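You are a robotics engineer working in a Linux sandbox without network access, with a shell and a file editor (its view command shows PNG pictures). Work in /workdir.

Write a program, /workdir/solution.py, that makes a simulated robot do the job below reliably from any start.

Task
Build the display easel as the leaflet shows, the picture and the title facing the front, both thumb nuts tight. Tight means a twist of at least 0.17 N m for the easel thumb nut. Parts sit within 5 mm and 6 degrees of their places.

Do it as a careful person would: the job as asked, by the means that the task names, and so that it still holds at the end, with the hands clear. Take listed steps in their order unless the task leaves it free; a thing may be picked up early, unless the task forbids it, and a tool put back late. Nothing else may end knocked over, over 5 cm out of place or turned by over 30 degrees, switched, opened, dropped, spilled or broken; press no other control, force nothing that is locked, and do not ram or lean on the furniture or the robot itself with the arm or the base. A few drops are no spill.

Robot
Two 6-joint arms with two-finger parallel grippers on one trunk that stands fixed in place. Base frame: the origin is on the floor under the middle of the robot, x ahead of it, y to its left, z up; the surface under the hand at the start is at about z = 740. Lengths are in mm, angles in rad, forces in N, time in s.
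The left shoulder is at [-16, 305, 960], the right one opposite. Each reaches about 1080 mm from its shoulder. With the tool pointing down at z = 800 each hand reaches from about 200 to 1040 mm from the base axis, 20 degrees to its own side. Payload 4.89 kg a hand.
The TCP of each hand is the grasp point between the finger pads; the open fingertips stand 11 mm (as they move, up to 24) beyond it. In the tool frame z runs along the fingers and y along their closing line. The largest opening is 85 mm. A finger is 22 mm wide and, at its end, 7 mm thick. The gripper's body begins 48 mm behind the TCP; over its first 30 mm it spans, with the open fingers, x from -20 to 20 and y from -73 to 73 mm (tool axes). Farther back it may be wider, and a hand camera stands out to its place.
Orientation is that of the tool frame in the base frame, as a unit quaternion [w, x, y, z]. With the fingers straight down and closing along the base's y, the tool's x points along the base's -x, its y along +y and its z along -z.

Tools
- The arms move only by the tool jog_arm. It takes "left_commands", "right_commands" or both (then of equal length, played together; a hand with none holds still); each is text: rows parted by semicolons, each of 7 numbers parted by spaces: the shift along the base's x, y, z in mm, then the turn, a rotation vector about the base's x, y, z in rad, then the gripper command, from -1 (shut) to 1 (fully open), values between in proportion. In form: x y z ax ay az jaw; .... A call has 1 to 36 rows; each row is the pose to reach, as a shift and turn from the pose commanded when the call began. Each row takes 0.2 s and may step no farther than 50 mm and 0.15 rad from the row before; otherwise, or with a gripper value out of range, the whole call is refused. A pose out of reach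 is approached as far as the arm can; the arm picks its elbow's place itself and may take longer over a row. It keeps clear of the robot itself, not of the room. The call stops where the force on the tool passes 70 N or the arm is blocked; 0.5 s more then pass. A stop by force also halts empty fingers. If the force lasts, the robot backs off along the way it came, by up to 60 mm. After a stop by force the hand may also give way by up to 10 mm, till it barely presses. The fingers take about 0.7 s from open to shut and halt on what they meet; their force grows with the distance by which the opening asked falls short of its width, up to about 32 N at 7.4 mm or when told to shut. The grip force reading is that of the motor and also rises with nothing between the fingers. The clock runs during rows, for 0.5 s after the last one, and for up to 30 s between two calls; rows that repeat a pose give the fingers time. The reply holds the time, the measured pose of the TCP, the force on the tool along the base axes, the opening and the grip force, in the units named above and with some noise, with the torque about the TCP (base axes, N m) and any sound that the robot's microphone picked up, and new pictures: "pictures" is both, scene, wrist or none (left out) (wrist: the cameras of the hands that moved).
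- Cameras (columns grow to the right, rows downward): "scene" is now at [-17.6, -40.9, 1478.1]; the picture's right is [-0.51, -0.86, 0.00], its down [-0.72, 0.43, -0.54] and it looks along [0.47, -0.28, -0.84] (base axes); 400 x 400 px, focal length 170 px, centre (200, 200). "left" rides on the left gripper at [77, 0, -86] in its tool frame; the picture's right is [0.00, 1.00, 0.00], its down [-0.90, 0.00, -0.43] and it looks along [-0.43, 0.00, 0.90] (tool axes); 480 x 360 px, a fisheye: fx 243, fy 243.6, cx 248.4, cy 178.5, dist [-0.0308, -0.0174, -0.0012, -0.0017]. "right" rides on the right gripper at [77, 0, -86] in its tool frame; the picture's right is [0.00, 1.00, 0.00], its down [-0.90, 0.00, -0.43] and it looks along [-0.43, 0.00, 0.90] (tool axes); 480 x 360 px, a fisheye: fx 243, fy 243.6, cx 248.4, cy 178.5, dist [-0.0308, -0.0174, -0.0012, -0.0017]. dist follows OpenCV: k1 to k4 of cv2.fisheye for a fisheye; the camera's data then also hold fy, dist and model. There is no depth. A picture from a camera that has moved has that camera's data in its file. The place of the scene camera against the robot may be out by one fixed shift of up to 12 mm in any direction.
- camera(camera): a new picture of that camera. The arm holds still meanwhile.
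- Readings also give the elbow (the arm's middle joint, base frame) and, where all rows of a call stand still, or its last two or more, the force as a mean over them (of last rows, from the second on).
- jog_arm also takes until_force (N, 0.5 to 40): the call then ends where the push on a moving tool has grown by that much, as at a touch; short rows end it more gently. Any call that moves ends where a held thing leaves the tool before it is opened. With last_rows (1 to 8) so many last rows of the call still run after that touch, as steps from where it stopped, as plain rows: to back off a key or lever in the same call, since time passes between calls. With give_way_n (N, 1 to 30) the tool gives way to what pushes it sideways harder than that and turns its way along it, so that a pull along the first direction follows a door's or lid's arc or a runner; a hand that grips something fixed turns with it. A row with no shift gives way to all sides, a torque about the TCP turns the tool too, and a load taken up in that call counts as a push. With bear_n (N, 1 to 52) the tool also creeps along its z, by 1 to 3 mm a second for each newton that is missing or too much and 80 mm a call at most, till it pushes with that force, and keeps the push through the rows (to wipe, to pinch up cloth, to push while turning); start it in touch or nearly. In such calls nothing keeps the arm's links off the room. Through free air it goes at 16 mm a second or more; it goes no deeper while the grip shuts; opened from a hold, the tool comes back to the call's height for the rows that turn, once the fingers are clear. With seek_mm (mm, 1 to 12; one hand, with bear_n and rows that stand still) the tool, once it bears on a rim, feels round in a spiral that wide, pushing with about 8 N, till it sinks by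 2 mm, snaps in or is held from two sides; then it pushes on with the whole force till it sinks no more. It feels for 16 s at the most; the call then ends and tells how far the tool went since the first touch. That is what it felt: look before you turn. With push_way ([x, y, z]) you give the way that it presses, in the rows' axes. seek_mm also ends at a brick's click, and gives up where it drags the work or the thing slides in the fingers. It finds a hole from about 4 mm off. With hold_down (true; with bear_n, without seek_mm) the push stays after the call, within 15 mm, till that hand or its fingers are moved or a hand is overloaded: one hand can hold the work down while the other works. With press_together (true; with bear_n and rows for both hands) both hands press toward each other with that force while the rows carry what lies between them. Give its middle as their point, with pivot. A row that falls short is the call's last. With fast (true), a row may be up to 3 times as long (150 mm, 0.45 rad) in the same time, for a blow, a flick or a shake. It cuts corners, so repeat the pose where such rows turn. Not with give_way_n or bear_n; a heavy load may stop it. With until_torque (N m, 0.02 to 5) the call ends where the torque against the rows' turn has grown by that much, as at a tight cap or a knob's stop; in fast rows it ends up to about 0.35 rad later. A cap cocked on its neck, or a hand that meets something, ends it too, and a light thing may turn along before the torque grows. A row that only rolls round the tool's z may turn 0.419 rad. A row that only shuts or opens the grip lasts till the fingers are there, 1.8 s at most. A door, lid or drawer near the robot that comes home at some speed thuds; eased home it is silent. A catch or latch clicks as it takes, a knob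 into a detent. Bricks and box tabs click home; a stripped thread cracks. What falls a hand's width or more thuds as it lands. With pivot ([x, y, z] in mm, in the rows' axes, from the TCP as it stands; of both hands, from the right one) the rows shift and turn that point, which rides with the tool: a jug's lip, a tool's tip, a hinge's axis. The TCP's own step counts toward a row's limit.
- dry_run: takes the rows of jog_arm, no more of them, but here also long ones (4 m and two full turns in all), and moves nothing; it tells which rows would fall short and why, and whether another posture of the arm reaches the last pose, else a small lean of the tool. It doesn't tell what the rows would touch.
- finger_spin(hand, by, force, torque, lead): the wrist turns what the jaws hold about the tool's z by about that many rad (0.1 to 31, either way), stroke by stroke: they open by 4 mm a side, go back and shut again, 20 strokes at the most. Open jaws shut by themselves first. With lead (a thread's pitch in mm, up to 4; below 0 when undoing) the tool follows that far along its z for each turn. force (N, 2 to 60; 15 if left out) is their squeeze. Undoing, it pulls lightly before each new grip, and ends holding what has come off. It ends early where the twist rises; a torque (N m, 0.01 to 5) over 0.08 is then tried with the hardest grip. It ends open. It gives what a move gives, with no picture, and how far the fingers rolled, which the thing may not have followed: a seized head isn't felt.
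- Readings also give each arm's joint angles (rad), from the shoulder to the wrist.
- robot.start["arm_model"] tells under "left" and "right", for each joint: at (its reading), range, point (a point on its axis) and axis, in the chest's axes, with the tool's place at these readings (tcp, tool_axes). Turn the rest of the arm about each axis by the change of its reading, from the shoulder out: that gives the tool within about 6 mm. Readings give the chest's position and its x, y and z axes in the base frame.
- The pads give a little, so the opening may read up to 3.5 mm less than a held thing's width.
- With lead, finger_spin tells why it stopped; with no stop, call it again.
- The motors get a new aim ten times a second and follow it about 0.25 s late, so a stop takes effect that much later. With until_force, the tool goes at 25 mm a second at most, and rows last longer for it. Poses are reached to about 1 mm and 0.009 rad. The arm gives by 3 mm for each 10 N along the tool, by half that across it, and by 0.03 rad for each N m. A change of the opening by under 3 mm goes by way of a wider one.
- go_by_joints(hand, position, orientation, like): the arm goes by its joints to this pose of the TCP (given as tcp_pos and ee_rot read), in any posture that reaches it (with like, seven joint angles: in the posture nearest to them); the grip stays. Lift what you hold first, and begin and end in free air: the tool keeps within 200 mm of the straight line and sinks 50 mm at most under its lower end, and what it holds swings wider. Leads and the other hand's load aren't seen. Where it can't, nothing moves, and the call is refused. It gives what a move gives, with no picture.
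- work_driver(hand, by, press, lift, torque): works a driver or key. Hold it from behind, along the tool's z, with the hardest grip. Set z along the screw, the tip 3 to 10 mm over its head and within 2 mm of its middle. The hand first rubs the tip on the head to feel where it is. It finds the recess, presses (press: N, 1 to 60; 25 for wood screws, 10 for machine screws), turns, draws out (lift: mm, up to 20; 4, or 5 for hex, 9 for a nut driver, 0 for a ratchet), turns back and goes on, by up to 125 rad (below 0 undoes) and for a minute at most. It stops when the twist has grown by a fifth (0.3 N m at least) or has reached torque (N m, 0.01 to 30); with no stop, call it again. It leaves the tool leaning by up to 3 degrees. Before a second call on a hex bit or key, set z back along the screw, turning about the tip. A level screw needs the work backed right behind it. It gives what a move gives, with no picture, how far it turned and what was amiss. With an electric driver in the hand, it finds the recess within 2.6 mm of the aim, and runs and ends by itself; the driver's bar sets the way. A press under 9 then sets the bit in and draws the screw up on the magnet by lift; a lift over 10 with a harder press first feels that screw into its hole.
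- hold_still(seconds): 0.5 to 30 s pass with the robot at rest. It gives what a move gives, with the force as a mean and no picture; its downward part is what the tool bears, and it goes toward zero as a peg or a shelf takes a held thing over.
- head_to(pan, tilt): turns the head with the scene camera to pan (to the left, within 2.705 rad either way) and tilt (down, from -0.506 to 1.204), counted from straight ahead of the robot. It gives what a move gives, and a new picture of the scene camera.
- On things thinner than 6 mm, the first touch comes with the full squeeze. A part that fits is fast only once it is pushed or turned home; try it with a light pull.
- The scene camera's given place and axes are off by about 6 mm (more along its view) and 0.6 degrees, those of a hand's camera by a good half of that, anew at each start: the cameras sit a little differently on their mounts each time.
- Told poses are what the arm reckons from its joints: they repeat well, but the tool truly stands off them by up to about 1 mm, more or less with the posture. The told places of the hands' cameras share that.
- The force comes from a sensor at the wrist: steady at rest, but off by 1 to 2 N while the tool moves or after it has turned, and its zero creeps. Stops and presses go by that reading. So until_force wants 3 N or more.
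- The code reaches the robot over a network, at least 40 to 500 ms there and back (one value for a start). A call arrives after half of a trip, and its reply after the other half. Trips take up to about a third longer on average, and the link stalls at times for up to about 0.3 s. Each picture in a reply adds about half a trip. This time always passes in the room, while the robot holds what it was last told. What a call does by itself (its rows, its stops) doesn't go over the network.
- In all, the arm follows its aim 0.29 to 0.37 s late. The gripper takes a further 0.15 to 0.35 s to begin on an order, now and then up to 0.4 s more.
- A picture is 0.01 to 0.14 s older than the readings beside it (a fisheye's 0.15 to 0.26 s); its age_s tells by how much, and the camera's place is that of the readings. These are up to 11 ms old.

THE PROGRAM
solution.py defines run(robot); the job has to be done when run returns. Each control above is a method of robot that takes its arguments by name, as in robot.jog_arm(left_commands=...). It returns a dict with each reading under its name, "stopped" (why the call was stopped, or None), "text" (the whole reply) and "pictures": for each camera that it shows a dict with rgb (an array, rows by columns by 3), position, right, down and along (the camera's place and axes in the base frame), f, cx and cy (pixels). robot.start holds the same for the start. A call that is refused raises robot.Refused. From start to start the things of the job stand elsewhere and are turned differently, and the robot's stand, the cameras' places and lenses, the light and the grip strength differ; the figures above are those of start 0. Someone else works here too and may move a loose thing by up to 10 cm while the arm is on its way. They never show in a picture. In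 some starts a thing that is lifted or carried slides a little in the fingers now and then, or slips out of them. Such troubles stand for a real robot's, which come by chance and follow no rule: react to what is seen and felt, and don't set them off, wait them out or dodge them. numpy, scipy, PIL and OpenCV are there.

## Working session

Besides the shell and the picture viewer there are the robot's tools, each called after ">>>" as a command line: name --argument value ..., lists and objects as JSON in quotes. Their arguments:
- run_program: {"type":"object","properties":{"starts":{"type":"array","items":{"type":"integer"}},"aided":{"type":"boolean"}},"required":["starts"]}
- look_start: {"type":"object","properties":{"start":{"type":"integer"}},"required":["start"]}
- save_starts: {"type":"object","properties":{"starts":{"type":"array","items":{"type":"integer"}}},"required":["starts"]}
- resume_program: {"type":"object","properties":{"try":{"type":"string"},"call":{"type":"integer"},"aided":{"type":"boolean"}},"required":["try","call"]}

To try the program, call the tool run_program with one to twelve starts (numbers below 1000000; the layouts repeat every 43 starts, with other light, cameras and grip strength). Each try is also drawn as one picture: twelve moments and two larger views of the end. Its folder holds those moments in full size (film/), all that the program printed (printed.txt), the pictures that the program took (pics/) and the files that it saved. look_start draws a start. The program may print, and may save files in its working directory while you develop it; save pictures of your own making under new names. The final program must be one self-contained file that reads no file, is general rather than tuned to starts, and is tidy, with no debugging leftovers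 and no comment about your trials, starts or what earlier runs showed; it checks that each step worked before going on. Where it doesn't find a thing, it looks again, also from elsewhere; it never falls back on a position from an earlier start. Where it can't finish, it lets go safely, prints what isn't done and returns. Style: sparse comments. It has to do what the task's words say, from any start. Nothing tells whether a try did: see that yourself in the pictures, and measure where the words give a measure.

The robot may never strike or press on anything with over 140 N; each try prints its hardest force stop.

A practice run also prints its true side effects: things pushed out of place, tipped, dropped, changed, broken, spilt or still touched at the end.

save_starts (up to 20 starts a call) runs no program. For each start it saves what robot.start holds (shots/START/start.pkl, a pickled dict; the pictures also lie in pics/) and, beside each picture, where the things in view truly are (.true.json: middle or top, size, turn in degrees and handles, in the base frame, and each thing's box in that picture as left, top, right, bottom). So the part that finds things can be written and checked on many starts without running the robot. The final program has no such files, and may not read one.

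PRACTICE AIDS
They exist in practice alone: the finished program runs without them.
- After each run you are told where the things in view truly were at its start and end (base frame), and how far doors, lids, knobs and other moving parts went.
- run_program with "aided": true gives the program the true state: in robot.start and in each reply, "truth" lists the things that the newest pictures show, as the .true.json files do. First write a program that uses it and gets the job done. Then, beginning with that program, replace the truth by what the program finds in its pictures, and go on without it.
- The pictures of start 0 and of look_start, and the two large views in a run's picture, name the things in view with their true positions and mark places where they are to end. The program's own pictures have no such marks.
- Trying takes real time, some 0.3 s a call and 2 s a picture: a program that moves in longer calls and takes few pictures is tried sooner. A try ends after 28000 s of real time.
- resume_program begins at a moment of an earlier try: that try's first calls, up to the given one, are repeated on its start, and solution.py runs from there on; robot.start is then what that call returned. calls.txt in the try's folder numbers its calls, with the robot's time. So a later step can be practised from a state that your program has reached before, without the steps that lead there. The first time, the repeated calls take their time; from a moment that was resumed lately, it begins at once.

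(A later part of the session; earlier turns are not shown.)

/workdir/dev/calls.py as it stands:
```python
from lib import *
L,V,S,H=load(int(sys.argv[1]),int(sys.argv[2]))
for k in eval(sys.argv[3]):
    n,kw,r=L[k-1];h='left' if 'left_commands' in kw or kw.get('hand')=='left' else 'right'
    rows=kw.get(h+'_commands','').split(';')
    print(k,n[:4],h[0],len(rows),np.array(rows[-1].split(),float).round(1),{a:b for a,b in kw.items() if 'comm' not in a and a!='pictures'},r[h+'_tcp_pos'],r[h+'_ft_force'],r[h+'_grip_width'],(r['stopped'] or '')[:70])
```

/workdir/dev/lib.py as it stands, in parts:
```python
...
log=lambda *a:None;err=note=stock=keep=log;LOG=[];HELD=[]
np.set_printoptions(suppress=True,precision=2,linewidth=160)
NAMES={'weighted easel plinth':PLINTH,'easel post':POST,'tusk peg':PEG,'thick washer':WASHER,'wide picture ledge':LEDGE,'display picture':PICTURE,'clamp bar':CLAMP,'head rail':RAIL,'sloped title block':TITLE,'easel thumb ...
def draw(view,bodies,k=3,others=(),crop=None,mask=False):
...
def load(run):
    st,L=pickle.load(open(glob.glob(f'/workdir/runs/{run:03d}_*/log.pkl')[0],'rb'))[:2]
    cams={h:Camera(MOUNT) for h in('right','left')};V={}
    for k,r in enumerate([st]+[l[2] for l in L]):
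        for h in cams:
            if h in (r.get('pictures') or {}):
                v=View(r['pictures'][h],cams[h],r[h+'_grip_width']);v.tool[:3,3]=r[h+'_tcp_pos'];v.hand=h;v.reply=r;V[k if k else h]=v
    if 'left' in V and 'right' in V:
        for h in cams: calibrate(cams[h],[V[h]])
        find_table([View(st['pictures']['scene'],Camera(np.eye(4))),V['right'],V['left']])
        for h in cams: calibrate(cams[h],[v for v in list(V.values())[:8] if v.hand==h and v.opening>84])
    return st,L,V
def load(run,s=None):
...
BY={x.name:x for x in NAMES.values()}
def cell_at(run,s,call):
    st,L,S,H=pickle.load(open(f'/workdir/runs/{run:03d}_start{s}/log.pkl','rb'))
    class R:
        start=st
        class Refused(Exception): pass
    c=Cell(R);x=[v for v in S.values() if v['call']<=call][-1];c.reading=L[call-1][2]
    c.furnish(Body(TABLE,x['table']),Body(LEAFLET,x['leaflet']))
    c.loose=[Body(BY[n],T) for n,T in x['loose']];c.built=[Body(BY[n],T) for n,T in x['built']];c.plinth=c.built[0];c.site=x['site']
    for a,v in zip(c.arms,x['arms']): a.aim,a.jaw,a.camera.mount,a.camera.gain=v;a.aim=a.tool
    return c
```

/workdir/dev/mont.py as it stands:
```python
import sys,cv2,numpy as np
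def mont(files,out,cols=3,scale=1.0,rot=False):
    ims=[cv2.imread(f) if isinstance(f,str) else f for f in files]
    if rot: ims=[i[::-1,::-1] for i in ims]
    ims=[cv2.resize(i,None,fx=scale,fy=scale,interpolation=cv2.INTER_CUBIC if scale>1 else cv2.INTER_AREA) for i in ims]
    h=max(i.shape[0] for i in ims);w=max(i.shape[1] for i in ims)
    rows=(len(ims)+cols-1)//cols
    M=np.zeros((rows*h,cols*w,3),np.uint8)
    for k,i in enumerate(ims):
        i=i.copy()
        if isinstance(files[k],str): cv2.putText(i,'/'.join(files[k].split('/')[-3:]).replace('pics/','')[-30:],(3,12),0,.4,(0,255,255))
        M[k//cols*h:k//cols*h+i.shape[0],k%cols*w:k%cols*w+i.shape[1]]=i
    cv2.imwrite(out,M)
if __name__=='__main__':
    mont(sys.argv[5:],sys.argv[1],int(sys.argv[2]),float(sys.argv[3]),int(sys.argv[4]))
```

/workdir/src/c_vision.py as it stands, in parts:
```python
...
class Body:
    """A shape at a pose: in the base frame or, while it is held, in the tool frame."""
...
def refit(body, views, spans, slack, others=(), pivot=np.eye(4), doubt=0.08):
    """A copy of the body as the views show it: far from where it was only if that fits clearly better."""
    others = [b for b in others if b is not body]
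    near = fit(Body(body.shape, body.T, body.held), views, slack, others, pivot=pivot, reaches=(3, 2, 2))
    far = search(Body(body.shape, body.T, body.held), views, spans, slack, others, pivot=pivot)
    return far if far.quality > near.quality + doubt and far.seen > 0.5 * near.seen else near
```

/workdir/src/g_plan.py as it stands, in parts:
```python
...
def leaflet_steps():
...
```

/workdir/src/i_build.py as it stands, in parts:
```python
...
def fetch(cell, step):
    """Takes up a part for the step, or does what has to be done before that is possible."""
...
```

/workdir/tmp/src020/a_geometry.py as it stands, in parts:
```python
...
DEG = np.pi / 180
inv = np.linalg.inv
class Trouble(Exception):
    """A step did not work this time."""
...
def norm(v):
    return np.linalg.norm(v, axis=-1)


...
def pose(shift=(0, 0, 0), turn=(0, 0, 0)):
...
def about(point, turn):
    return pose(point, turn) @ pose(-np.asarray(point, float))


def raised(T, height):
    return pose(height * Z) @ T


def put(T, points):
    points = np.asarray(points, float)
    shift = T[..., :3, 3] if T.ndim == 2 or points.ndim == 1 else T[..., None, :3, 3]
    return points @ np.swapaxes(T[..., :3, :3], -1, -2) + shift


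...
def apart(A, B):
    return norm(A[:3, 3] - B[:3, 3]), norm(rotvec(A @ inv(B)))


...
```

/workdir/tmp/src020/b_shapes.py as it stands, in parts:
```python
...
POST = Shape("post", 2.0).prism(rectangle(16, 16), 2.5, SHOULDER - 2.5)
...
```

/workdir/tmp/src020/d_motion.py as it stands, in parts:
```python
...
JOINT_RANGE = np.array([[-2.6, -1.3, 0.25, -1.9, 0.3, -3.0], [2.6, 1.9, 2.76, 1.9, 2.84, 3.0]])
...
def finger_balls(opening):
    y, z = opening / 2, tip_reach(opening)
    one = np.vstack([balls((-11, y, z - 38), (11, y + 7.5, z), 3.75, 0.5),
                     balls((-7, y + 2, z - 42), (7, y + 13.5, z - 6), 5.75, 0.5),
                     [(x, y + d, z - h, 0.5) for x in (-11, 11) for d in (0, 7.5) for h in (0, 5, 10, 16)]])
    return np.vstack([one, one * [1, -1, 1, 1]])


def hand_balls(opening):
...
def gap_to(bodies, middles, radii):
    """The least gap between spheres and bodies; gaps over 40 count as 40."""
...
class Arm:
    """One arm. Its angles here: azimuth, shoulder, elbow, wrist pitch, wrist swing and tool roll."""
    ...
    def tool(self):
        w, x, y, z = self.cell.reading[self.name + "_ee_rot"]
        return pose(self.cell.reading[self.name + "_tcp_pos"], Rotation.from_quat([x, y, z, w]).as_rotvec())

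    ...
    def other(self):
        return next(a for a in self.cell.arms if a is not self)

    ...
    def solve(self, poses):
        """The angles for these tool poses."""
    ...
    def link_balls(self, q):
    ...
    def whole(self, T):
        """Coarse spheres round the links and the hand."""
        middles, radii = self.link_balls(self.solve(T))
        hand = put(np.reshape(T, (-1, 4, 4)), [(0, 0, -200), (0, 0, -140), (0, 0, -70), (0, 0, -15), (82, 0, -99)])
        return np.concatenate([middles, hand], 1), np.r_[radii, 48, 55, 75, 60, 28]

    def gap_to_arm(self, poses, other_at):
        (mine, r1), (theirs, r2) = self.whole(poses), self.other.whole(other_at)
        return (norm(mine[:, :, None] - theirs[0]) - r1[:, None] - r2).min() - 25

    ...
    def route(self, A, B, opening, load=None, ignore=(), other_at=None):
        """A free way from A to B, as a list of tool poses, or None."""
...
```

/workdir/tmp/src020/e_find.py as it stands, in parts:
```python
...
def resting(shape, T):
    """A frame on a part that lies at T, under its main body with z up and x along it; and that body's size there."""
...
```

View /workdir/runs/021_start4/film.png

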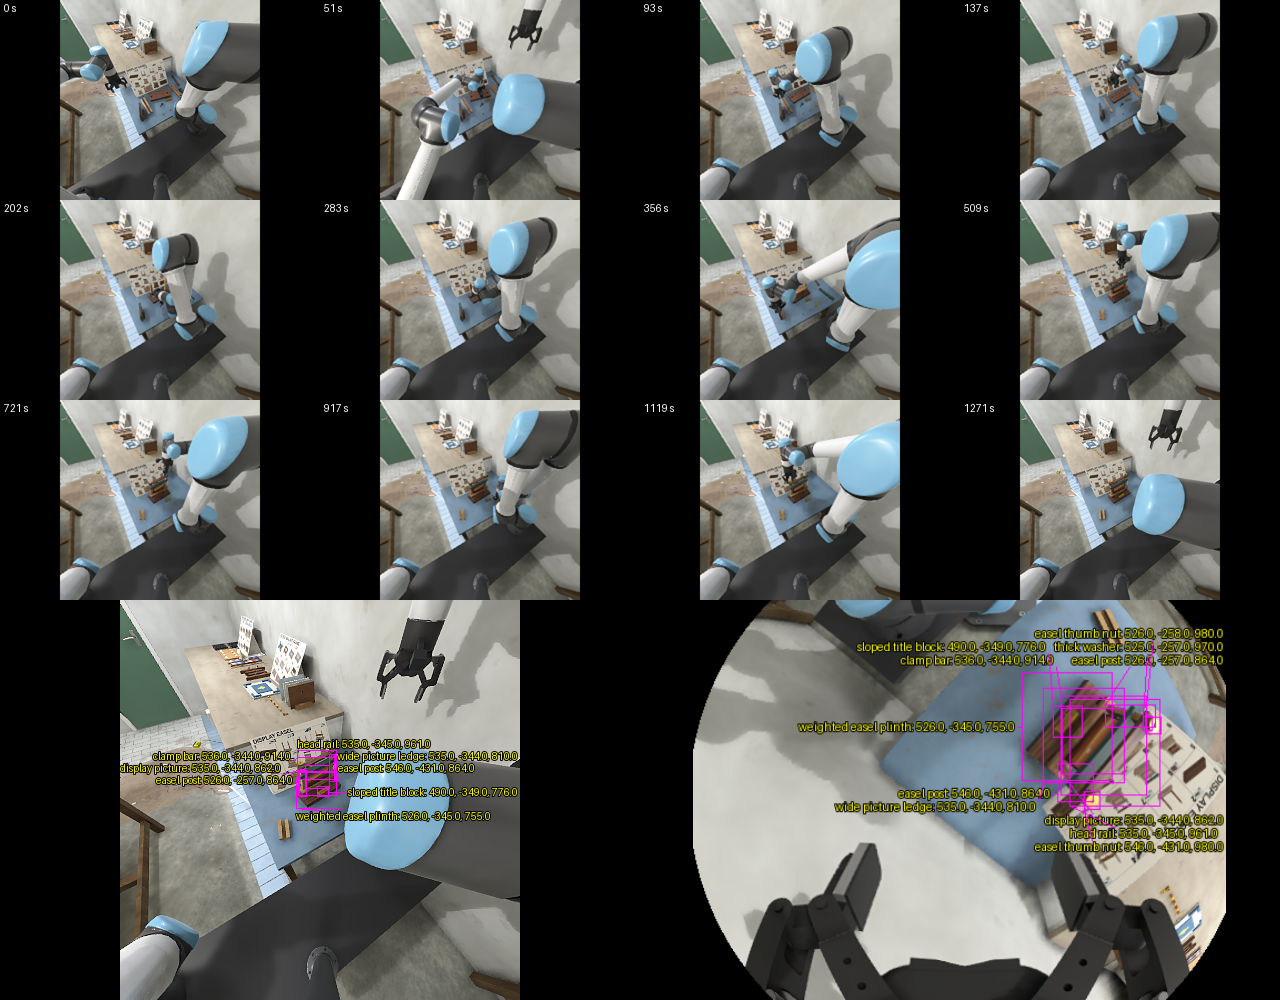

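```bash
cd /workdir/dev; echo "--- 30"; awk '/^== 7 /{f=1} f' ../runs/021_start30/log.txt | head -12 | cut -c1-200; echo "--- 9"; awk '/^== 1 /{f=1} f' ../runs/021_start9/log.txt | head -12 | cut -c1-200; echo "--- 41"; awk '/^== 0 /{f=1} f' ../runs/021_start41/log.txt | head -30 | cut -c1-200
```

```text
--- 30
== 7 head rail call 162 t 451.9
rearrange head rail right carry [-24.9  75.    0.7] [ 0.  0. -0.]
TROUBLE no free way for the right arm #162
rearrange head rail right carry [-24.9  75.    0.7] [ 0.  0. -0.]
TROUBLE no free way for the right arm #162
rearrange head rail right carry [-24.9  75.    0.7] [ 0.  0. -0.]
TROUBLE no free way for the right arm #162
stock (15, 'MISS', [], 'FALSE', [])
rearrange head rail right carry [-24.9  75.    0.5] [ 0. -0. -0.]
TROUBLE no free way for the right arm #168
rearrange head rail right carry [-24.9  75.    0.5] [ 0. -0. -0.]
TROUBLE no free way for the right arm #168
--- 9
== 1 left post call 23 t 79.8
rearrange post right carry [-0.  -0.   0.2] [  0.  -0. -40.]
confirm #26 post [ 1.   1.5 -0. ] 0.95 169 q 0.92/122 0.90/87 true[-0.2 -0.2 -2.5] y-0 t90
 shut #29 r [549.3 337.1 765.1] w 16.0 F [ 0.8 -0.1 -0.1] M [0.04, 0.07, -0.01]
 down #33 r [567.6 296.3 765.2] w 16.0 F [-0.2 -0.4  3.6] M [-0.01, 0.04, 0.05]
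TROUBLE no free way for the left arm #35
TROUBLE no free way for the left arm #35
TROUBLE no free way for the left arm #35
stock (15, 'MISS', [], 'FALSE', [])
TROUBLE no free way for the left arm #41
TROUBLE no free way for the left arm #41
TROUBLE no free way for the left arm #41
--- 41
== 0 right post call 17 t 61.9
confirm #19 post [-0.2  0.1 -0. ] 1.00 180 q 0.97/135 0.82/85 true[-0.3  0.  -0.7] y-1 t90
 shut #22 r [498.7 191.8 768. ] w 16.0 F [-0.5 -0.1 -0.1] M [-0.05, 0.04, 0.03]
 inhand #23  [ 0.   0.  -0.1] -0.0 s125 q 0.32 0.32 0.32 true[ 0.3 -0.1 65.1] y-0 t90
 inhand #25  [-0.  -0.  -0.1] -0.0 s125 q 0.40 0.44 0.49 true[ 1.1  0.6 66.3] y0 t0
 plinth [-1.3  0.2 -0. ] -0.07 0.99 125 true[0.6 0.2 0.1] y0 t0
 plinth [-1.4 -0.  -0. ] -0.14 0.99 274 true[0.6 0.4 0.2] y0 t0
 inhand #28  [0.  0.  0.1] 0.0 s126 q 0.39 0.41 0.38 true[-0.   0.2 65.6] y0 t0
 dab [0. 0.] miss [-0.1  0. ] stop -5.3 -5.2 [ 0.4 -0.4 -5.2] False true[ 0.   0.2 60.4] y0 t0
TROUBLE the right post does not go home #30
site 0.94 607 true[-0.3  0.1  0.2] y0 t0
 inhand #38  [-0.  -0.1 -0.1] -0.0 s125 q 0.31 0.34 0.45 true[  0.2 -12.7  65. ] y0 t10
 plinth [-0.9 -0.4 -0. ] -0.03 0.97 125 true[0.7 0.5 0.2] y0 t0
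 inhand #39  [-0.  -0.1 -0.1] -0.0 s125 q 0.32 0.35 0.47 true[  0.6 -12.2  65.5] y0 t10
 plinth [-1.  -0.3 -0. ] -0.05 0.98 275 true[0.7 0.4 0.2] y0 t0
 inhand #41  [0.  0.  0.1] -0.0 s126 q 0.26 0.29 0.36 true[  0.6 -12.4  64.4] y0 t10
 dab [0. 0.] miss [-0.3 -0.2] stop -5.0 -4.9 [ 0.3 -0.5 -4.9] False true[  0.5 -12.6  59.5] y0 t10
TROUBLE the right post does not go home #43
site 0.94 608 true[-0.4  0.1  0.2] y0 t0
 inhand #50  [-0.   0.1  0. ] -0.0 s125 q 0.08 0.13 0.23 true[  0.4 -25.9  61.6] y-0 t70
TROUBLE something lies where the post was to be set down #54
stock (14, 'MISS', ['post'], 'FALSE', [])
 inhand #66  [-0.   0.1  0. ] -0.0 s125 q 0.09 0.15 0.23 true[  0.7 -26.7  61.3] y0 t70
TROUBLE something lies where the post was to be set down #70
 inhand #71  [-0.   0.1  0. ] -0.0 s125 q 0.09 0.14 0.24 true[ -0.2 -26.3  61.6] y0 t70
TROUBLE something lies where the post was to be set down #75
 inhand #76  [0.  0.1 0. ] -0.0 s125 q 0.09 0.14 0.24 true[  0.  -26.1  61.3] y-0 t70
TROUBLE something lies where the post was to be set down #80
stock (14, 'MISS', ['post'], 'FALSE', [])
 inhand #92  [0.  0.1 0. ] -0.0 s125 q 0.09 0.15 0.24 true[  0.  -26.6  60.8] y0 t70
```

```bash
cd /workdir/dev; cat > v4.py <<'E'
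import lib
from lib import *
import time
lib.log=print
def parts(a,T,op):
    q=a.solve(T);m,r=a.link_balls(q);c=a.cell;o={}
    for b in c.obstacles:
        g=[gap_to([b],m[:,6:],r[6:]+12)]+[gap_to([b],put(T,p[:,:3]),p[:,3]) for p in(hand_balls(op),finger_balls(op))]
        if min(g)<12:o[b.shape.name]=np.round(g)
    mine,radii=a.whole(T);own=norm(mine[:,-9:,None]-mine[:,None,:15])-radii[-9:,None]-radii[:15]
    return q[0],'lim %.0f own %.0f other %.0f'%(400*np.minimum(q-JOINT_RANGE[0],JOINT_RANGE[1]-q).min(),own.min()-5,a.gap_to_arm(T[None],a.other.rest)),o
def go(a,T,op=None,**k):
    t=time.time();w=a.route(a.tool,T,max(a.opening,op or 0),a.load);print(a.name,w is None,time.time()-t,a.opening,op)
    print('A',*parts(a,a.tool,a.opening))
    for up in(0,30,70,120,180,250): print('B',up,*parts(a,raised(T,up),max(a.opening,op)))
    raise Trouble('x')
Arm.go=go
for s,k,i in eval(sys.argv[2]):
    c=cell_at(int(sys.argv[1]),s,k)
    if s==9:
        p=[b for b in c.loose if b.shape is POST][0];p.T=about(p.middle,-40*DEG*Z)@p.T
    try: fetch(c,leaflet_steps()[i])
    except Trouble as e: pass
E
python3 v4.py 21 '[(30,162,7),(9,35,1)]'
```

```text
rearrange head rail right carry [-24.9   75.03   0.69] [ 0.  0. -0.]
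right True 0.32131433486938477 85.2 43.999999999976
A [-0.06 -0.17  2.44 -0.87  1.53 -0.04] lim 127 own 144 other 315 {}
B 0 [-0.83  0.31  2.42 -0.35  1.28 -0.67] lim 135 own 151 other 455 {'wall and bench': array([ 8.,  3., 23.])}
B 30 [-0.83  0.22  2.41 -0.35  1.28 -0.67] lim 142 own 155 other 455 {'wall and bench': array([ 8.,  3., 23.])}
B 70 [-0.83  0.1   2.37 -0.35  1.28 -0.67] lim 155 own 164 other 441 {'wall and bench': array([ 8.,  3., 23.])}
B 120 [-0.83 -0.02  2.31 -0.35  1.28 -0.67] lim 179 own 178 other 395 {'wall and bench': array([ 8.,  3., 23.])}
B 180 [-0.83 -0.13  2.22 -0.35  1.28 -0.67] lim 215 own 202 other 353 {'wall and bench': array([ 8.,  3., 23.])}
B 250 [-0.83 -0.21  2.09 -0.35  1.28 -0.67] lim 268 own 230 other 322 {'wall and bench': array([ 8.,  3., 23.])}
left True 0.004594087600708008 85.2 36
A [ 0.6  -0.5   1.6   0.    1.57 -0.  ] lim 320 own 253 other 218 {}
B 0 [ 0.03  0.51  1.77  0.66  1.52 -0.06] lim 395 own 274 other 372 {'picture': array([40., 14., -6.])}
B 30 [ 0.03  0.47  1.75  0.66  1.52 -0.06] lim 404 own 275 other 365 {'picture': array([40., 36., -1.])}
B 70 [ 0.03  0.41  1.71  0.66  1.52 -0.06] lim 420 own 278 other 356 {}
B 120 [ 0.03  0.36  1.65  0.66  1.52 -0.06] lim 446 own 280 other 347 {}
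B 180 [ 0.03  0.31  1.55  0.66  1.52 -0.06] lim 484 own 274 other 340 {}
B 250 [ 0.03  0.27  1.41  0.66  1.52 -0.06] lim 464 own 265 other 335 {}
```

```bash
cd /workdir; for s in 4 17 39 1 22; do echo "--- $s"; grep -E "TROUBLE|SLID|SLIP|STOP|fallen|turn_over|missed|square|MISS', \['|FALSE', \[\(" -B1 runs/021_start$s/log.txt | grep -v '^--' | cut -c1-180; grep -c " dab" runs/021_start$s/log.txt; done; awk '/^== 11 /{f=1} f' runs/021_start4/log.txt | cut -c1-170
```

```text
--- 4
 plinth [0.2 0.8 0. ] -0.05 0.97 59 true[-0.9 -1.3  0.7] y0 t0
 square 2.4 [ 0.6 -2.2 -0.1] 0.1 0.92 true[ 0.  -3.3  0.7] y0 t0
 plinth [-1.  -1.5  0. ] -0.03 0.84 155 true[0.3 1.  0.7] y0 t0
TROUBLE it stood 2.4 mm off its place #349
 plinth [0.3 0.6 0. ] -0.04 0.99 58 true[-1.  -1.   0.7] y0 t0
 square 1.2 [ 0.5 -0.8 -0.1] 0.2 0.89 true[ 0.2 -1.1  0.7] y0 t0
14
--- 17
 shut #23 r [ 471.3 -136.9  767.8] w 16.1 F [-0.  -0.1  0.2] M [0.02, -0.01, 0.0]
 inhand #25 SLID [1.4 0.  0.8] -0.0 s121 q 0.69 0.79 0.81 true[-0.2  2.4 -0.4] y-0 t0
 shut #147 r [ 520.5 -580.6  764.7] w 30.0 F [-0.4  0.1  0.2] M [-0.06, -0.02, 0.0]
 inhand #149 SLID [ 0.2 -0.   2.8] -0.2 s149 q 0.61 0.83 0.83 true[-0.6 -0.1  0.9] y-0 t0
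 guide [1.  1.1] 0.91 23 true[-0.5  0.6  0.8] y68 t0
 inhand #216 SLID [0.  0.  3.1] 0.0 s32 q 0.07 0.92 0.92 true[-0.4  0.3  0.2] y23 t0
 plinth [0.3 0.3 0. ] 0.01 0.99 39 true[-0.1  0.2  0.8] y0 t0
 square 2.0 [ 0.3 -1.1 -0.1] 0.5 0.90 true[-0.3 -1.2  0.8] y0 t0
26
--- 39
confirm #8 plinth [-1.   0.4 -0. ] 0.96 326 q 0.89/193 0.68/123 true[0.  1.3 1.2] y-0 t0
TROUBLE the fingers met something on the way to the plinth #12
stock (15, 'MISS', [], 'FALSE', [])
TROUBLE the plinth is not as it was #21
 plinth [-0.1  0.5  0. ] -0.06 0.97 55 true[ 0.6 -0.6  0.8] y-0 t0
 square 2.0 [ 0.1 -1.9 -0.2] -0.1 0.91 true[-0.1 -1.6  0.8] y-0 t0
15
--- 1
 plinth [-16.3  28.   -0. ] -3.97 0.43 289 true[ 63.5 -71.6   0.3] y2 t0
TROUBLE the plinth is not where it was #15
 guide [ 0.8 -0.2] 0.61 87 true[ 0.8  1.2 -0.5] y0 t0
 inhand #125 SLID [ 0.1  0.  -0.1] -1.4 s99 q 0.72 0.74 0.82 true[ 0.4 -0.  -0.2] y0 t2
 plinth [1.2 0.5 0. ] 0.00 0.97 64 true[-0.5 -0.6  0.2] y1 t0
 square 2.6 [-1.3 -1.7 -0.2] 0.4 0.95 true[-1.4 -2.1  0.2] y1 t0
 plinth [-0.1 -1.2  0. ] 0.33 0.89 141 true[0.9 1.1 0.2] y1 t0
TROUBLE it stood 2.6 mm off its place #303
 plinth [1.2 0.4 0. ] 0.00 0.96 67 true[-0.5 -0.5  0.2] y1 t0
 square 1.8 [-1.2 -0.7 -0.2] 0.4 0.97 true[-1.3 -0.6  0.2] y1 t0
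13
--- 22
 shut #75 r [400.  -11.3 767.9] w 0.0 F [-0.7  0.1  0.2] M [-0.1, -0.12, 0.03]
 missed [0. 0. 0.] 0.0
TROUBLE the fingers missed the peg #77
confirm #78 peg [0. 0. 0.] 0.00 72 q 0.00/-21 true[-44.   63.9   0. ] y-15 t0
TROUBLE the peg is not as it was #78
 slid #197 r [ 491.3 -500.2  771.1] w 71.3 F [-0.3 -5.7 12.9] M [-0.19, -0.04, -0.04]
TROUBLE stopped in row 4 (right hand): the held thing left the tool; the commanded pose is now the measured one #198
 plinth [-0.3  0.3  0. ] -0.05 1.00 38 true[-0.3 -0.3  0.3] y-0 t0
 square 1.4 [-0.3 -0.7 -0.2] 0.4 0.91 true[-0.6 -1.1  0.3] y1 t0
13
== 11 left thumb nut call 251 t 878.2
rearrange thumb nut right carry [25.   0.   0.3] [-0.  0. -0.]
confirm #252 thumb nut [ 0.   0.5 -0. ] 0.91 31 q 0.84/17 true[-0.6 -0.2  0.3] y14 t0
 shut #256 r [ 331.9 -467.4  766.8] w 24.8 F [0.9 0.3 0. ] M [-0.03, 0.17, 0.03]
 down #260 r [ 356.1 -468.6  766.9] w 24.8 F [-0.2  0.1 -0.1] M [0.01, -0.06, -0.01] stopped in row 17 (right hand): touch
confirm #263 thumb nut [-0.4 -0.5 -0. ] 0.95 40 q 0.88/23 true[-0.6  0.2  0. ] y14 t0
 shut #266 r [ 352.2 -466.5  765.6] w 24.8 F [ 0.2 -0.2  0.4] M [0.04, 0.01, 0.0]
 plinth [ 0.3 -0.7  0. ] -0.03 0.92 106 true[-1.   0.2  0.7] y0 t0
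 guide [0.1 0.6] 0.91 23 true[-0.6 -0.4  0.7] y22 t0
 plinth [ 0.5 -0.6  0. ] -0.03 0.91 220 true[-1.2  0.1  0.7] y0 t0
 guide [-0.1  0.7] 0.91 43 true[-0.6 -0.5  0.7] y22 t0
 dab [0. 0.] miss [0.4 0. ] stop 0.4 0.4 [-0.1 -0.   6.7] True true[-0.5  0.8  6.7] y43 t0
 plinth [ 0.4 -1.5 -0. ] -0.09 0.84 97 true[-1.1  1.1  0.7] y0 t0
 seen #276 [-0.1  0.6  0.4] [-0.   0.3  0. ] max 0.5 0.93 90 true[-0.5  1.   0.5] y-25 t0
 plinth [ 0.2 -1.5 -0. ] -0.09 0.83 109 true[-0.9  1.1  0.7] y0 t0
 seen #278 [0.1 0.7 0.2] [-0.4  0.1  0. ] max 0.3 0.95 166 true[-0.4  1.   0.5] y-25 t0
 plinth [0.5 0.3 0. ] -0.12 0.83 95 true[-1.2 -0.8  0.7] y1 t0
 spun #282 r [ 525.7 -257.3 1000.3] w 34.8 F [-0.6 -3.   0.8] M [0.45, -0.09, -0.05] fingers rolled: 12.008 strokes: 5
 spun #286 r [ 525.3 -258.   999.5] w 36.0 F [-0.4 -3.1  0.7] M [0.46, -0.06, -0.03] fingers rolled: 12.008 strokes: 5
 spun #290 r [ 524.5 -258.6  999.1] w 37.6 F [-0.8 -3.2  0.6] M [0.47, -0.15, -0.07] fingers rolled: 12.008 strokes: 5
 spun #294 r [ 524.9 -257.8 1000.2] w 37.2 F [ 0.5  0.2 -0.7] M [-0.02, 0.11, -0.03] fingers rolled: 0.489 strokes: 2 stopped: the twist at the wrist rose to the torque a
  tw -0.02 -0.047
  tw 0.17 -0.044
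  tw 0.13 -0.042
  tw 0.17 -0.037
  tw 0.12 -0.035
  tw 0.18 -0.031
  tw 0.18 -0.024
  tw 0.13 -0.023
  tw 0.18 -0.019
  tw 0.20 -0.014
  tw 0.15 -0.012
  tw 0.20 -0.007
 twist 0.200
  tw -0.10 0.01
  tw -0.07 0.01
  tw 0.09 0.014
  tw 0.06 0.016
  tw 0.11 0.019
  tw 0.12 0.024
  tw 0.13 0.03
  tw 0.05 0.031
  tw 0.10 0.037
  tw 0.11 0.04
  tw 0.12 0.045
  tw 0.06 0.047
 twist 0.060
  tw 0.04 0.063
  tw 0.05 0.063
  tw 0.17 0.066
  tw 0.19 0.072
  tw 0.12 0.073
  tw 0.18 0.077
  tw 0.16 0.08
  tw 0.19 0.086
  tw 0.22 0.091
 twist 0.220
== 12 top of the frame call 340 t 1201.1
 plinth [0.2 0.8 0. ] -0.05 0.97 59 true[-0.9 -1.3  0.7] y0 t0
 square 2.4 [ 0.6 -2.2 -0.1] 0.1 0.92 true[ 0.  -3.3  0.7] y0 t0
 plinth [-1.  -1.5  0. ] -0.03 0.84 155 true[0.3 1.  0.7] y0 t0
TROUBLE it stood 2.4 mm off its place #349
 plinth [0.3 0.6 0. ] -0.04 0.99 58 true[-1.  -1.   0.7] y0 t0
 square 1.2 [ 0.5 -0.8 -0.1] 0.2 0.89 true[ 0.2 -1.1  0.7] y0 t0
== 13 title block call 351 t 1231.4
confirm #352 title block [0.7 0.7 0.1] 0.91 148 q 0.73/63 0.44/15 true[-0.8 -0.7  0.1] y0 t0
 shut #356 r [ 416.2 -395.2  766.3] w 64.0 F [0.3 0.3 0.6] M [-0.07, 0.07, -0.01]
 plinth [-0.4  0.1  0.1] -0.06 0.68 306 true[-0.3 -0.6  0.5] y0 t0
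 plinth [-0.2 -0.1  0.2] -0.05 0.65 589 true[-0.5 -0.4  0.5] y0 t0
 dab [0. 0.] miss [-0.4 -0.4] stop 0.4 0.4 [-0.5 -0.2  0.3] True true[-0.6 -0.6  0.5] y0 t0
 plinth [-0.   0.2  0.2] -0.14 0.64 552 true[-0.7 -0.6  0.5] y1 t0
 seen #365 [-0.2 -0.1  0.4] [-3.   0.1  0.1] max 0.9 0.96 212 true[-0.7 -0.8  0.5] y1 t0
== 14 end call 365 t 1266.4
```

```bash
cd /workdir/dev; cat > v5.py <<'E'
from lib import *
for run,s in eval(sys.argv[1]):
    st,L,S,H=pickle.load(open(f'/workdir/runs/{run:03d}_start{s}/log.pkl','rb'));print('--',s)
    P=put(S[10]['built'][0][1],(88,10,230));last=None;roll=0
    for k in range(S[10]['call'],len(L)):
        r=L[k][2];roll+=r.get('fingers rolled',0)
        if r.get('pictures') and r.get('truth'):
            o=[[t['yaw'] for t in r['truth'] if t['name']==n and (norm((t['centre']-P)[:2])<20 or 'plinth' in n or 'rail' in n)] for n in('easel thumb nut','easel post','head rail','weighted easel plinth')]
            if o!=last and o[0]: print(k,'%.2f'%roll,*o,end=' | ')
            last=o
    print()
E
python3 v5.py '[(20,12),(20,3),(20,38),(21,4),(21,17),(21,1)]'; grep -h -E "^  tw|^ twist" ../runs/021_start{17,39,1,22}/log.txt | awk '{printf "%s ", $2; if($1=="twist") print ""}'
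```

```text
-- 12
220 0.00 [105.0] [-81.0] [-81.0] [-81.0] | 224 0.00 [37.0] [-81.0] [-81.0] [-81.0] | 333 36.72 [64.0] [-83.0] [-81.0] [-81.0] | 520 36.82 [61.0] [-83.0] [-81.0] [-81.0] | 707 36.91 [58.0] [-83.0] [-81.0] [-81.0] | 900 36.99 [56.0] [-83.0] [-81.0] [-81.0] | 1087 37.08 [53.0] [-83.0] [-81.0] [-81.0] | 1274 38.11 [52.0] [-83.0] [-81.0] [-81.0] | 1467 39.28 [51.0] [-83.0] [-82.0] [-81.0] | 1654 40.62 [52.0] [-83.0] [-81.0] [-81.0] | 1841 41.78 [51.0] [-83.0] [-82.0] [-81.0] | 2034 43.49 [51.0] [-83.0] [-81.0] [-81.0] | 2221 44.66 [50.0] [-83.0] [-82.0] [-81.0] | 
-- 3
222 0.00 [146.0] [-96.0] [-98.0] [-98.0] | 226 0.00 [78.0] [-98.0] [-98.0] [-98.0] | 335 37.47 [96.0] [-100.0] [-99.0] [-98.0] | 522 37.58 [92.0] [-100.0] [-99.0] [-98.0] | 709 37.64 [89.0] [-100.0] [-99.0] [-98.0] | 902 37.73 [87.0] [-100.0] [-99.0] [-98.0] | 1089 37.83 [85.0] [-100.0] [-99.0] [-98.0] | 1276 37.92 [83.0] [-100.0] [-99.0] [-98.0] | 1656 38.98 [82.0] [-100.0] [-99.0] [-98.0] | 1843 39.77 [82.0] [-101.0] [-99.0] [-98.0] | 2036 40.34 [82.0] [-100.0] [-99.0] [-98.0] | 2223 40.97 [81.0] [-100.0] [-99.0] [-98.0] | 
-- 38
186 0.00 [-155.0] [-87.0] [-87.0] [-87.0] | 201 0.00 [137.0] [-88.0] [-87.0] [-87.0] | 310 37.56 [158.0] [-89.0] [-88.0] [-87.0] | 497 37.99 [156.0] [-89.0] [-88.0] [-87.0] | 684 38.10 [154.0] [-89.0] [-88.0] [-87.0] | 877 38.77 [151.0] [-90.0] [-88.0] [-87.0] | 1064 38.88 [150.0] [-90.0] [-88.0] [-87.0] | 1251 38.98 [148.0] [-90.0] [-88.0] [-87.0] | 1444 39.06 [147.0] [-90.0] [-88.0] [-87.0] | 1631 39.15 [145.0] [-90.0] [-88.0] [-87.0] | 1818 39.22 [144.0] [-90.0] [-88.0] [-87.0] | 2011 39.28 [143.0] [-90.0] [-88.0] [-88.0] | 2198 39.37 [141.0] [-90.0] [-88.0] [-88.0] | 
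-- 4
213 0.00 [88.0] [-84.0] [97.0] [-83.0] | 217 0.00 [19.0] [-84.0] [96.0] [-83.0] | 251 37.40 [48.0] [-86.0] [96.0] [-83.0] | 270 37.40 [48.0] [-85.0] [96.0] [-83.0] | 340 73.92 [49.0] [-85.0] [97.0] [-83.0] | 
-- 17
217 0.00 [119.0] [-84.0] [-84.0] [-84.0] | 225 0.00 [118.0] [-84.0] [-84.0] [-84.0] | 242 0.00 [50.0] [-86.0] [-84.0] [-84.0] | 279 37.38 [77.0] [-86.0] [-84.0] [-84.0] | 361 74.00 [77.0] [-86.0] [-84.0] [-84.0] | 
-- 1
183 0.00 [-110.0] [-41.0] [-42.0] [-41.0] | 187 0.00 [-178.0] [-42.0] [-41.0] [-41.0] | 221 37.37 [-144.0] [-43.0] [-42.0] [-41.0] | 233 37.37 [-144.0] [-43.0] [-41.0] [-41.0] | 
0.05 0.14 0.18 0.20 0.20 0.23 0.230 
0.15 0.09 0.14 0.14 0.09 0.16 0.15 0.16 0.15 0.16 0.09 0.14 0.140 
0.10 0.15 0.16 0.17 0.16 0.16 0.15 0.16 0.16 0.17 0.19 0.11 0.110 
0.13 0.17 0.19 0.19 0.19 0.19 0.21 0.210 
0.02 0.12 0.18 0.16 0.19 0.20 0.24 0.240 
-0.04 0.16 0.11 0.16 0.12 0.17 0.17 0.18 0.18 0.11 0.16 0.19 0.190 
-0.02 0.00 0.15 0.18 0.20 0.11 0.18 0.16 0.20 0.19 0.19 0.21 0.210 
-0.03 -0.03 0.07 0.12 0.11 0.15 0.14 0.16 0.20 0.17 0.20 0.22 0.220 
-0.03 0.16 0.20 0.12 0.16 0.10 0.15 0.15 0.18 0.13 0.19 0.18 0.180 
0.00 0.13 0.10 0.15 0.15 0.14 0.09 0.12 0.16 0.14 0.13 0.07 0.070 
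0.04 0.18 0.13 0.20 0.19 0.23 0.230 
0.10 0.17 0.13 0.17 0.17 0.17 0.19 0.20 0.15 0.18 0.20 0.20 0.200 
-0.03 0.09 0.08 0.12 0.15 0.16 0.13 0.14 0.15 0.15 0.15 0.14 0.140 
0.03 0.12 0.14 0.13 0.15 0.15 0.16 0.16 0.17 0.17 0.17 0.18 0.180 
0.08 0.17 0.17 0.21 0.210 
0.04 0.21 0.210 
```

```bash
cd /workdir/dev; cat fake.py; cat layouts.py | head -20; grep -l -i crack ../runs/02*/log.txt; python3 calls.py 21 22 'range(194,201)' | cut -c1-220;  python3 calls.py 21 39 'range(8,13)' | cut -c1-200; sed -n '5,16p' ../runs/021_start39/log.txt | cut -c1-160
```

```text
import lib
from lib import *
from layouts import things
from ba import truth_bodies
R=pickle.load(open('/workdir/tmp/tables.pkl','rb'))
class Fake:
    class Refused(Exception): pass
    def __init__(s,k): s.start=start(k)
def cell_for(k):
    c=Cell(Fake(k));c.furnish(Body(TABLE,R[k][0]),Body(LEAFLET,R[k][1]));c.loose=truth_bodies(things(k))
    c.plinth=c.loose.pop(0);c.built=[c.plinth]
    return c
if __name__=='__main__':
  import time;t=time.time();o=[];H={}
  def moved(c,p,h,T):
    d=c.table.T[:3,:3].T@(put(T,p.shape.middle)-p.middle);o.append(f"{p.shape.name[-5:]}:{'c' if h.grip else 's'}{h.arm.name[0]}{d[0]:.0f},{d[1]:.0f},{rotvec(T@inv(p.T))[2]/DEG:.0f}");p.T=T
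  lib.pick=lambda c,p,h:H.update(p=p,h=h)
  lib.set_down=lambda c,a,T,pl:moved(c,H.pop('p'),H['h'],T)
  lib.slide=moved;lib.confirm=Cell.survey=Cell.look_at=lambda *a:None
  for k in eval(sys.argv[1]):
    c=cell_for(k);o.clear();t1=time.time();arms=''
    try:
      assert any(place_plinth(c,leaflet_steps()) for _ in range(5))
      assert any(bring_forward(c,leaflet_steps()) for _ in range(7));o.append('/')
      for st in leaflet_steps():
        if any(b.shape is st.shape for b in c.loose):
          for _ in range(5):
            fetch(c,st)
            if 'p' in H: c.loose.remove(H.pop('p'));arms+=H['h'].arm.name[0];break
          else: o.append('LOOP')
        c.built.append(Body(st.shape,c.plinth.T@st.seat))
    except (Trouble,AssertionError) as e: o.append('FAIL %s %d'%(e,len(c.built)))
    print('%2d %.0fs l%d'%(k,time.time()-t1,arms.count('l')),*(o if len(sys.argv)>2 or len(o)>8 else [x for x in o if x[:4] in('lint','FAIL','LOOP')]+[len(o)]),end=' | ',flush=True)
import json,pickle,numpy as np,cv2,glob
def things(s):
    out=[]
    for c in('scene','left','right'):
        for t in json.load(open(f'/workdir/shots/{s}/pics/000_{c}.true.json'))['things']:
            if not any(o['name']==t['name'] and o['centre']==t['centre'] for o in out): out.append(t)
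    return out
if __name__=='__main__':
  tiles=[]
  for s in range(46):
    T=things(s); d=pickle.load(open(f'/workdir/shots/{s}/start.pkl','rb'))
    im=np.full((330,480,3),255,np.uint8)
    P=lambda x,y:(int(240-y*0.26),int(320-x*0.26))
    for t in T:
        a=np.radians(t['yaw']);L,W,H=t['size']
        if t['name']=='easel post': L,W=16,237
        c=t['centre'];u=np.array([np.cos(a),np.sin(a)]);v=np.array([-u[1],u[0]])
        pts=[P(*(c[:2]+i*L/2*u+j*W/2*v)) for i,j in((1,1),(1,-1),(-1,-1),(-1,1))]
        col={'weighted easel plinth':(0,0,160),'easel post':(0,140,255),'wide picture ledge':(0,200,200),'clamp bar':(0,140,0),'head rail':(60,60,60),'display picture':(255,0,0),'easel leaflet':(180,180,180)}.get(t['name'],(200,0,200))
        cv2.polylines(im,[np.array(pts)],True,col,1)
194 jog_ r 17 [-102.  -344.8 -220.8    0.3    0.2   -1.2    0.6] {} [490.7, -598.2, 825.3] [-1.5, -2.3, 7.3] 70.1 
195 jog_ r 6 [  0.1   0.3 -47.    0.    0.   -0.    0.6] {} [490.9, -598.2, 778.4] [-1.7, -3.4, 7.9] 70.1 
196 jog_ r 11 [  0.    0.  -16.    0.    0.   -0.    0.6] {'until_force': 5} [491.2, -598.6, 771.6] [0.8, 0.4, 1.2] 70.4 stopped in row 8 (right hand): the force on the tool changed by as muc
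197 jog_ r 17 [-0.1 99.7  0.7  0.  -0.   0.   0.6] {'bear_n': np.float64(13.9), 'push_way': [0, 0, -1]} [491.3, -500.2, 771.1] [-0.3, -5.7, 12.9] 71.3 
198 jog_ r 7 [ 0.   0.  55.   0.   0.   0.   0.6] {} [490.7, -498.9, 774.6] [0.8, -0.4, -0.2] 70.1 stopped in row 4 (right hand): the held thing left the tool; the comma
199 jog_ r 18 [ 1.   1.5 46.   0.4  0.4  1.5  0. ] {} [491.6, -497.0, 819.9] [-0.3, 0.9, -5.5] 44.0 
200 jog_ r 6 [  0.1  -0.4 -38.4   0.    0.    0.    0. ] {} [491.5, -497.5, 782.0] [0.3, 2.6, -5.1] 44.0 
8 jog_ r 17 [ -1.9   0.6 -46.7  -0.    0.   -1.5   1. ] {} [533.2, -374.0, 831.7] [0.6, 3.2, -0.7] 85.2 
9 jog_ r 5 [ -1.    0.4 -26.   -0.    0.   -0.    1. ] {} [532.0, -373.0, 805.3] [0.1, 2.7, -1.2] 85.2 
10 jog_ r 10 [  0.   0. -29.   0.  -0.  -0.   1.] {'until_force': 6} [532.0, -373.8, 780.5] [0.7, 0.2, 1.3] 85.2 stopped in row 10 (right hand): the force on the tool changed by as mu
11 jog_ r 3 [ 0.  0.  0. -0.  0. -0.  1.] {} [531.9, -373.8, 780.5] [0.6, -0.1, 0.9] 85.2 
12 jog_ r 7 [ 0.2  0.3 55.2 -0.   0.  -0.   1. ] {} [532.1, -373.2, 836.0] [0.2, 0.0, -0.3] 85.2 
confirm #7 plinth [ 0.5  0.1 -0.2] 0.90 340 q 0.73/145 0.54/81 true[-0.4  0.3  1.2] y-0 t0
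rearrange plinth right carry [24.9 50.   1.2] [  0.  -0. -20.]
confirm #8 plinth [-1.   0.4 -0. ] 0.96 326 q 0.89/193 0.68/123 true[0.  1.3 1.2] y-0 t0
TROUBLE the fingers met something on the way to the plinth #12
confirm #13 plinth [ 7.9 -7.7 -0. ] 0.31 284 q 0.22/-22 0.13/-49 true[-33.6   8.1   1.3] y1 t0
stock (15, 'MISS', [], 'FALSE', [])
TROUBLE the plinth is not as it was #21
confirm #22 plinth [ 0.7  0.1 -0.2] 0.94 340 q 0.82/175 0.61/106 true[ 0.5 -0.1  0.8] y-0 t0
== -1 small parts call 22 t 83.0
rearrange washer right carry [   0.2 -125.     0.2] [-0.  0.  0.]
confirm #25 washer [ 0.3  0.2 -0. ] 0.90 31 q 0.83/16 true[-0.3  0.8  0.2] y27 t0
 shut #28 r [ 611.1 -367.3  764.9] w 20.4 F [-0.4 -0.2  0.8] M [0.0, -0.05, 0.0]
```

```bash
cd /workdir/dev; cat > v6.py <<'E'
from lib import *
for run,s in ((21,22),(21,4)):
    st,L,S,H=pickle.load(open(f'/workdir/runs/{run:03d}_start{s}/log.pkl','rb'))
    for k,(n,kw,r) in enumerate(L):
        if 'bear_n' in kw:
            h='left' if 'left_commands' in kw else 'right'
            print(s,k+1,'bear %.1f'%kw['bear_n'],[L[j][2][h+'_ft_force'][2] for j in range(k-3,k+4)])
print(L[194][2]['text'][:900])
E
python3 v6.py; grep -n unladen ../src/*
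```

```text
22 166 bear 9.6 [4.0, 4.6, -0.3, 8.6, -0.7, -0.8, -2.5]
22 197 bear 13.9 [7.3, 7.9, 1.2, 12.9, -0.2, -5.5, -5.1]
22 252 bear 6.9 [0.9, 0.8, 0.0, 6.8, 2.7, 2.5, 1.7]
22 339 bear 4.6 [-1.4, 0.8, 0.6, 3.7, 3.0, 2.7, 1.3]
4 216 bear 6.0 [0.0, 0.4, -0.4, 7.1, 0.4, 0.3, -1.7]
4 273 bear 5.3 [-0.7, 0.3, -0.1, 3.4, 0.9, 0.5, -0.8]
time_s: 605.0
left_tcp_pos: [338.5, 448.5, 1268.7]
left_ee_rot: [-0.001, -0.296, 0.955, -0.001]
left_ft_force: [1.7, 2.4, -2.3]
left_mean force: [1.8, 2.26, -2.55]
left_moment: [-0.37, 0.23, -0.04]
left_grip_width: 85.2
left_grasp_force: 0.0
left_joint angles: [-0.602, -0.499, 0.0, 1.599, 1.098, 1.569, -0.002]
left_elbow: [-103.9, 298.9, 1332.9]
right_tcp_pos: [315.0, -425.9, 821.6]
right_ee_rot: [-0.089, 0.497, 0.861, 0.056]
right_ft_force: [-0.7, -1.6, 1.0]
right_mean force: [-0.89, -1.65, 0.98]
right_moment: [0.23, -0.15, -0.08]
right_grip_width: 44.9
right_grasp_force: 0.0
right_joint angles: [-0.672, -0.258, 0.0, 2.674, 2.222, 1.489, 0.365]
right_elbow: [-20.1, -347.1, 1371.1]
right joints allow a turn about the tool's z of: [2.618, -3.316]
chest position: [0.0, -0.1, 959.9]
chest axes: [[1.0, 0.0, 0.0], [0.0, 1.0, 0.0], [0.0, 0.0, 1.0]]
head pan, tilt: [-0.539, 0.922]
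../src/d_motion.py:69:        self.aim, self.jaw, self.load, self.unladen = self.tool, 1.0, None, self.force
../src/d_motion.py:280:        start, length, self.unladen = self.tool[:3, 3], norm(shift), self.force
../src/h_hand.py:130:    arm.jog(blend(arm.aim, end, np.r_[0, np.linspace(0, 1, count)]), bear_n=max(1.0, arm.unladen[2] + 6),
../src/i_build.py:80:            arm.jog(pose(rubs) @ arm.aim, bear_n=max(1.0, arm.unladen[2] + 5), push_way=[0, 0, -1], pictures="wrist")
../src/i_build.py:137:    arm.jog(arm.aim @ turned(np.linspace(0, 1.2, 11)[:, None] * Z), bear_n=max(1.0, arm.unladen[2] + 6))
```

```bash
cd /workdir/dev; cat > v7.py <<'E'
from lib import *
E={}
for run,s in eval(sys.argv[1]):
    L,V,S,H=load(run,s);last=None
    for k,h,n,T,(k0,T0) in H:
        if k0==last: continue
        last=k0;v=V[k0];sh=BY[n];x=[x for x in S.values() if x['call']<=k][-1];P=v.tool@T0
        oth=[Body(BY[a],b) for a,b in x['built']+x['loose'] if a!=n]
        row=[]
        for d in(0,12,-12,30,-30,65,-65):
            if abs(d)>sh.length/2-4: continue
            lev=resting(sh,P)[0];part=Body(sh,P@lev@pose(d*X)@inv(lev))
            seen=refit(part,[v],{0:(sh.length/2,1.5)},[2,2,.3,0,0,.02],oth,lev,.15)
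            E.setdefault((n,d!=0),[]).append((seen.match if apart(seen.T,part.T)[0]<6 else 0,seen.seen,d))
for k,v in sorted(E.items()):
    v=np.array(v);print(k,len(v),np.sort(v[:,0])[:4] if not k[1] else [(round(a,2),int(d)) for a,b,d in v.tolist() if a>.45][:14],v[:,1].min().round())
E
python3 v7.py '[(21,4),(21,17),(21,41),(20,27)]' > ../tmp/o1 & python3 v7.py '[(21,39),(21,1),(21,22),(20,16)]' > ../tmp/o2; wait; cat ../tmp/o1 ../tmp/o2
```

```text
('clamp bar', False) 4 [0.96 0.97 0.97 1.  ] 120.0
('clamp bar', True) 24 [(0.8, -12), (0.81, -30), (0.68, -65), (0.74, -30), (0.68, -65), (0.72, -30), (0.65, -65)] 112.0
('head rail', False) 4 [0.94 0.99 1.   1.  ] 120.0
('head rail', True) 24 [(0.77, -12), (0.84, -30), (0.75, -65), (0.82, 12), (0.82, -12), (0.82, -30), (0.75, -65), (0.83, 12), (0.83, 30), (0.81, -30), (0.8, -65), (0.81, 30), (0.8, -30), (0.74, -65)] 86.0
('ledge', False) 4 [0.92 0.95 0.96 0.99] 243.0
('ledge', True) 24 [(0.84, 12), (0.79, -12), (0.8, 30), (0.81, -30), (0.69, 65), (0.85, 12), (0.86, -12), (0.83, 30), (0.85, -30), (0.79, 12), (0.83, -12), (0.79, 30), (0.76, -30), (0.72, -65)] 203.0
('peg', False) 7 [0.71 0.73 0.74 0.82] 46.0
('peg', True) 14 [] 46.0
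('picture', False) 3 [0.86 0.88 0.92] 62.0
('picture', True) 18 [(0.56, -30), (0.65, -12), (0.58, -30), (0.57, 65)] 42.0
('plinth', False) 1 [0.98] 158.0
('plinth', True) 6 [(0.84, 12), (0.76, 30)] 151.0
('post', False) 8 [0.33 0.93 0.96 0.98] 110.0
('post', True) 48 [(0.85, 12), (0.85, -12), (0.74, 30), (0.72, 65), (0.63, -65), (0.84, 12), (0.84, 12), (0.85, 12), (0.87, 12), (0.81, 30), (0.78, -30), (0.63, -65), (0.94, 65), (0.85, 12)] 59.0
('thumb nut', False) 7 [1. 1. 1. 1.] 32.0
('title block', False) 2 [0.6 0.8] 157.0
('title block', True) 4 [(0.71, 12), (0.75, -12), (0.54, 12), (0.49, -12)] 153.0
('washer', False) 9 [0.79 0.84 0.85 0.88] 29.0
('clamp bar', False) 6 [0.89 0.92 0.97 0.97] 122.0
('clamp bar', True) 36 [(0.82, -12), (0.78, -30), (0.67, -65), (0.65, -30), (0.67, -65), (0.7, -30), (0.66, -65), (0.72, 30), (0.67, 65), (0.85, 12), (0.81, 30), (0.68, 65)] 95.0
('head rail', False) 4 [0.99 0.99 1.   1.  ] 114.0
('head rail', True) 24 [(0.82, 12), (0.87, -12), (0.77, 30), (0.89, -30), (0.77, -65), (0.83, 12), (0.77, -30), (0.74, -65), (0.82, 12), (0.83, -12), (0.84, -30), (0.77, -65), (0.91, 12), (0.85, 30)] 96.0
('ledge', False) 4 [0.88 0.92 0.93 0.96] 230.0
('ledge', True) 24 [(0.83, 12), (0.82, -12), (0.79, 30), (0.78, -30), (0.69, 65), (0.72, 12), (0.74, 30), (0.76, -30), (0.8, 12), (0.85, -12), (0.82, 30), (0.85, -30), (0.8, 12), (0.83, -12)] 177.0
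('peg', False) 12 [0.64 0.72 0.72 0.72] 40.0
('peg', True) 24 [] 39.0
('picture', False) 4 [0.84 0.86 0.86 0.92] 60.0
('picture', True) 24 [(0.67, -12), (0.59, -30), (0.59, -30), (0.7, -12), (0.58, -30), (0.56, 65)] 53.0
('plinth', False) 2 [0.96 0.97] 172.0
('plinth', True) 12 [(0.79, 12), (0.68, 30)] 172.0
('post', False) 11 [0.85 0.85 0.98 0.98] 54.0
('post', True) 66 [(0.83, 12), (0.84, 12), (0.85, 12), (0.85, 12), (0.85, 12), (0.59, 65), (0.84, 12), (0.85, 12), (0.78, -30), (0.75, -12), (0.84, 12), (0.85, 12)] 49.0
('thumb nut', False) 8 [0.97 1.   1.   1.  ] 32.0
('title block', False) 3 [0.52 0.6  0.72] 154.0
('title block', True) 6 [(0.54, 12), (0.54, -12), (0.48, 12), (0.47, -12), (0.65, 12), (0.66, -12)] 151.0
('washer', False) 11 [0.81 0.83 0.84 0.88] 19.0
```

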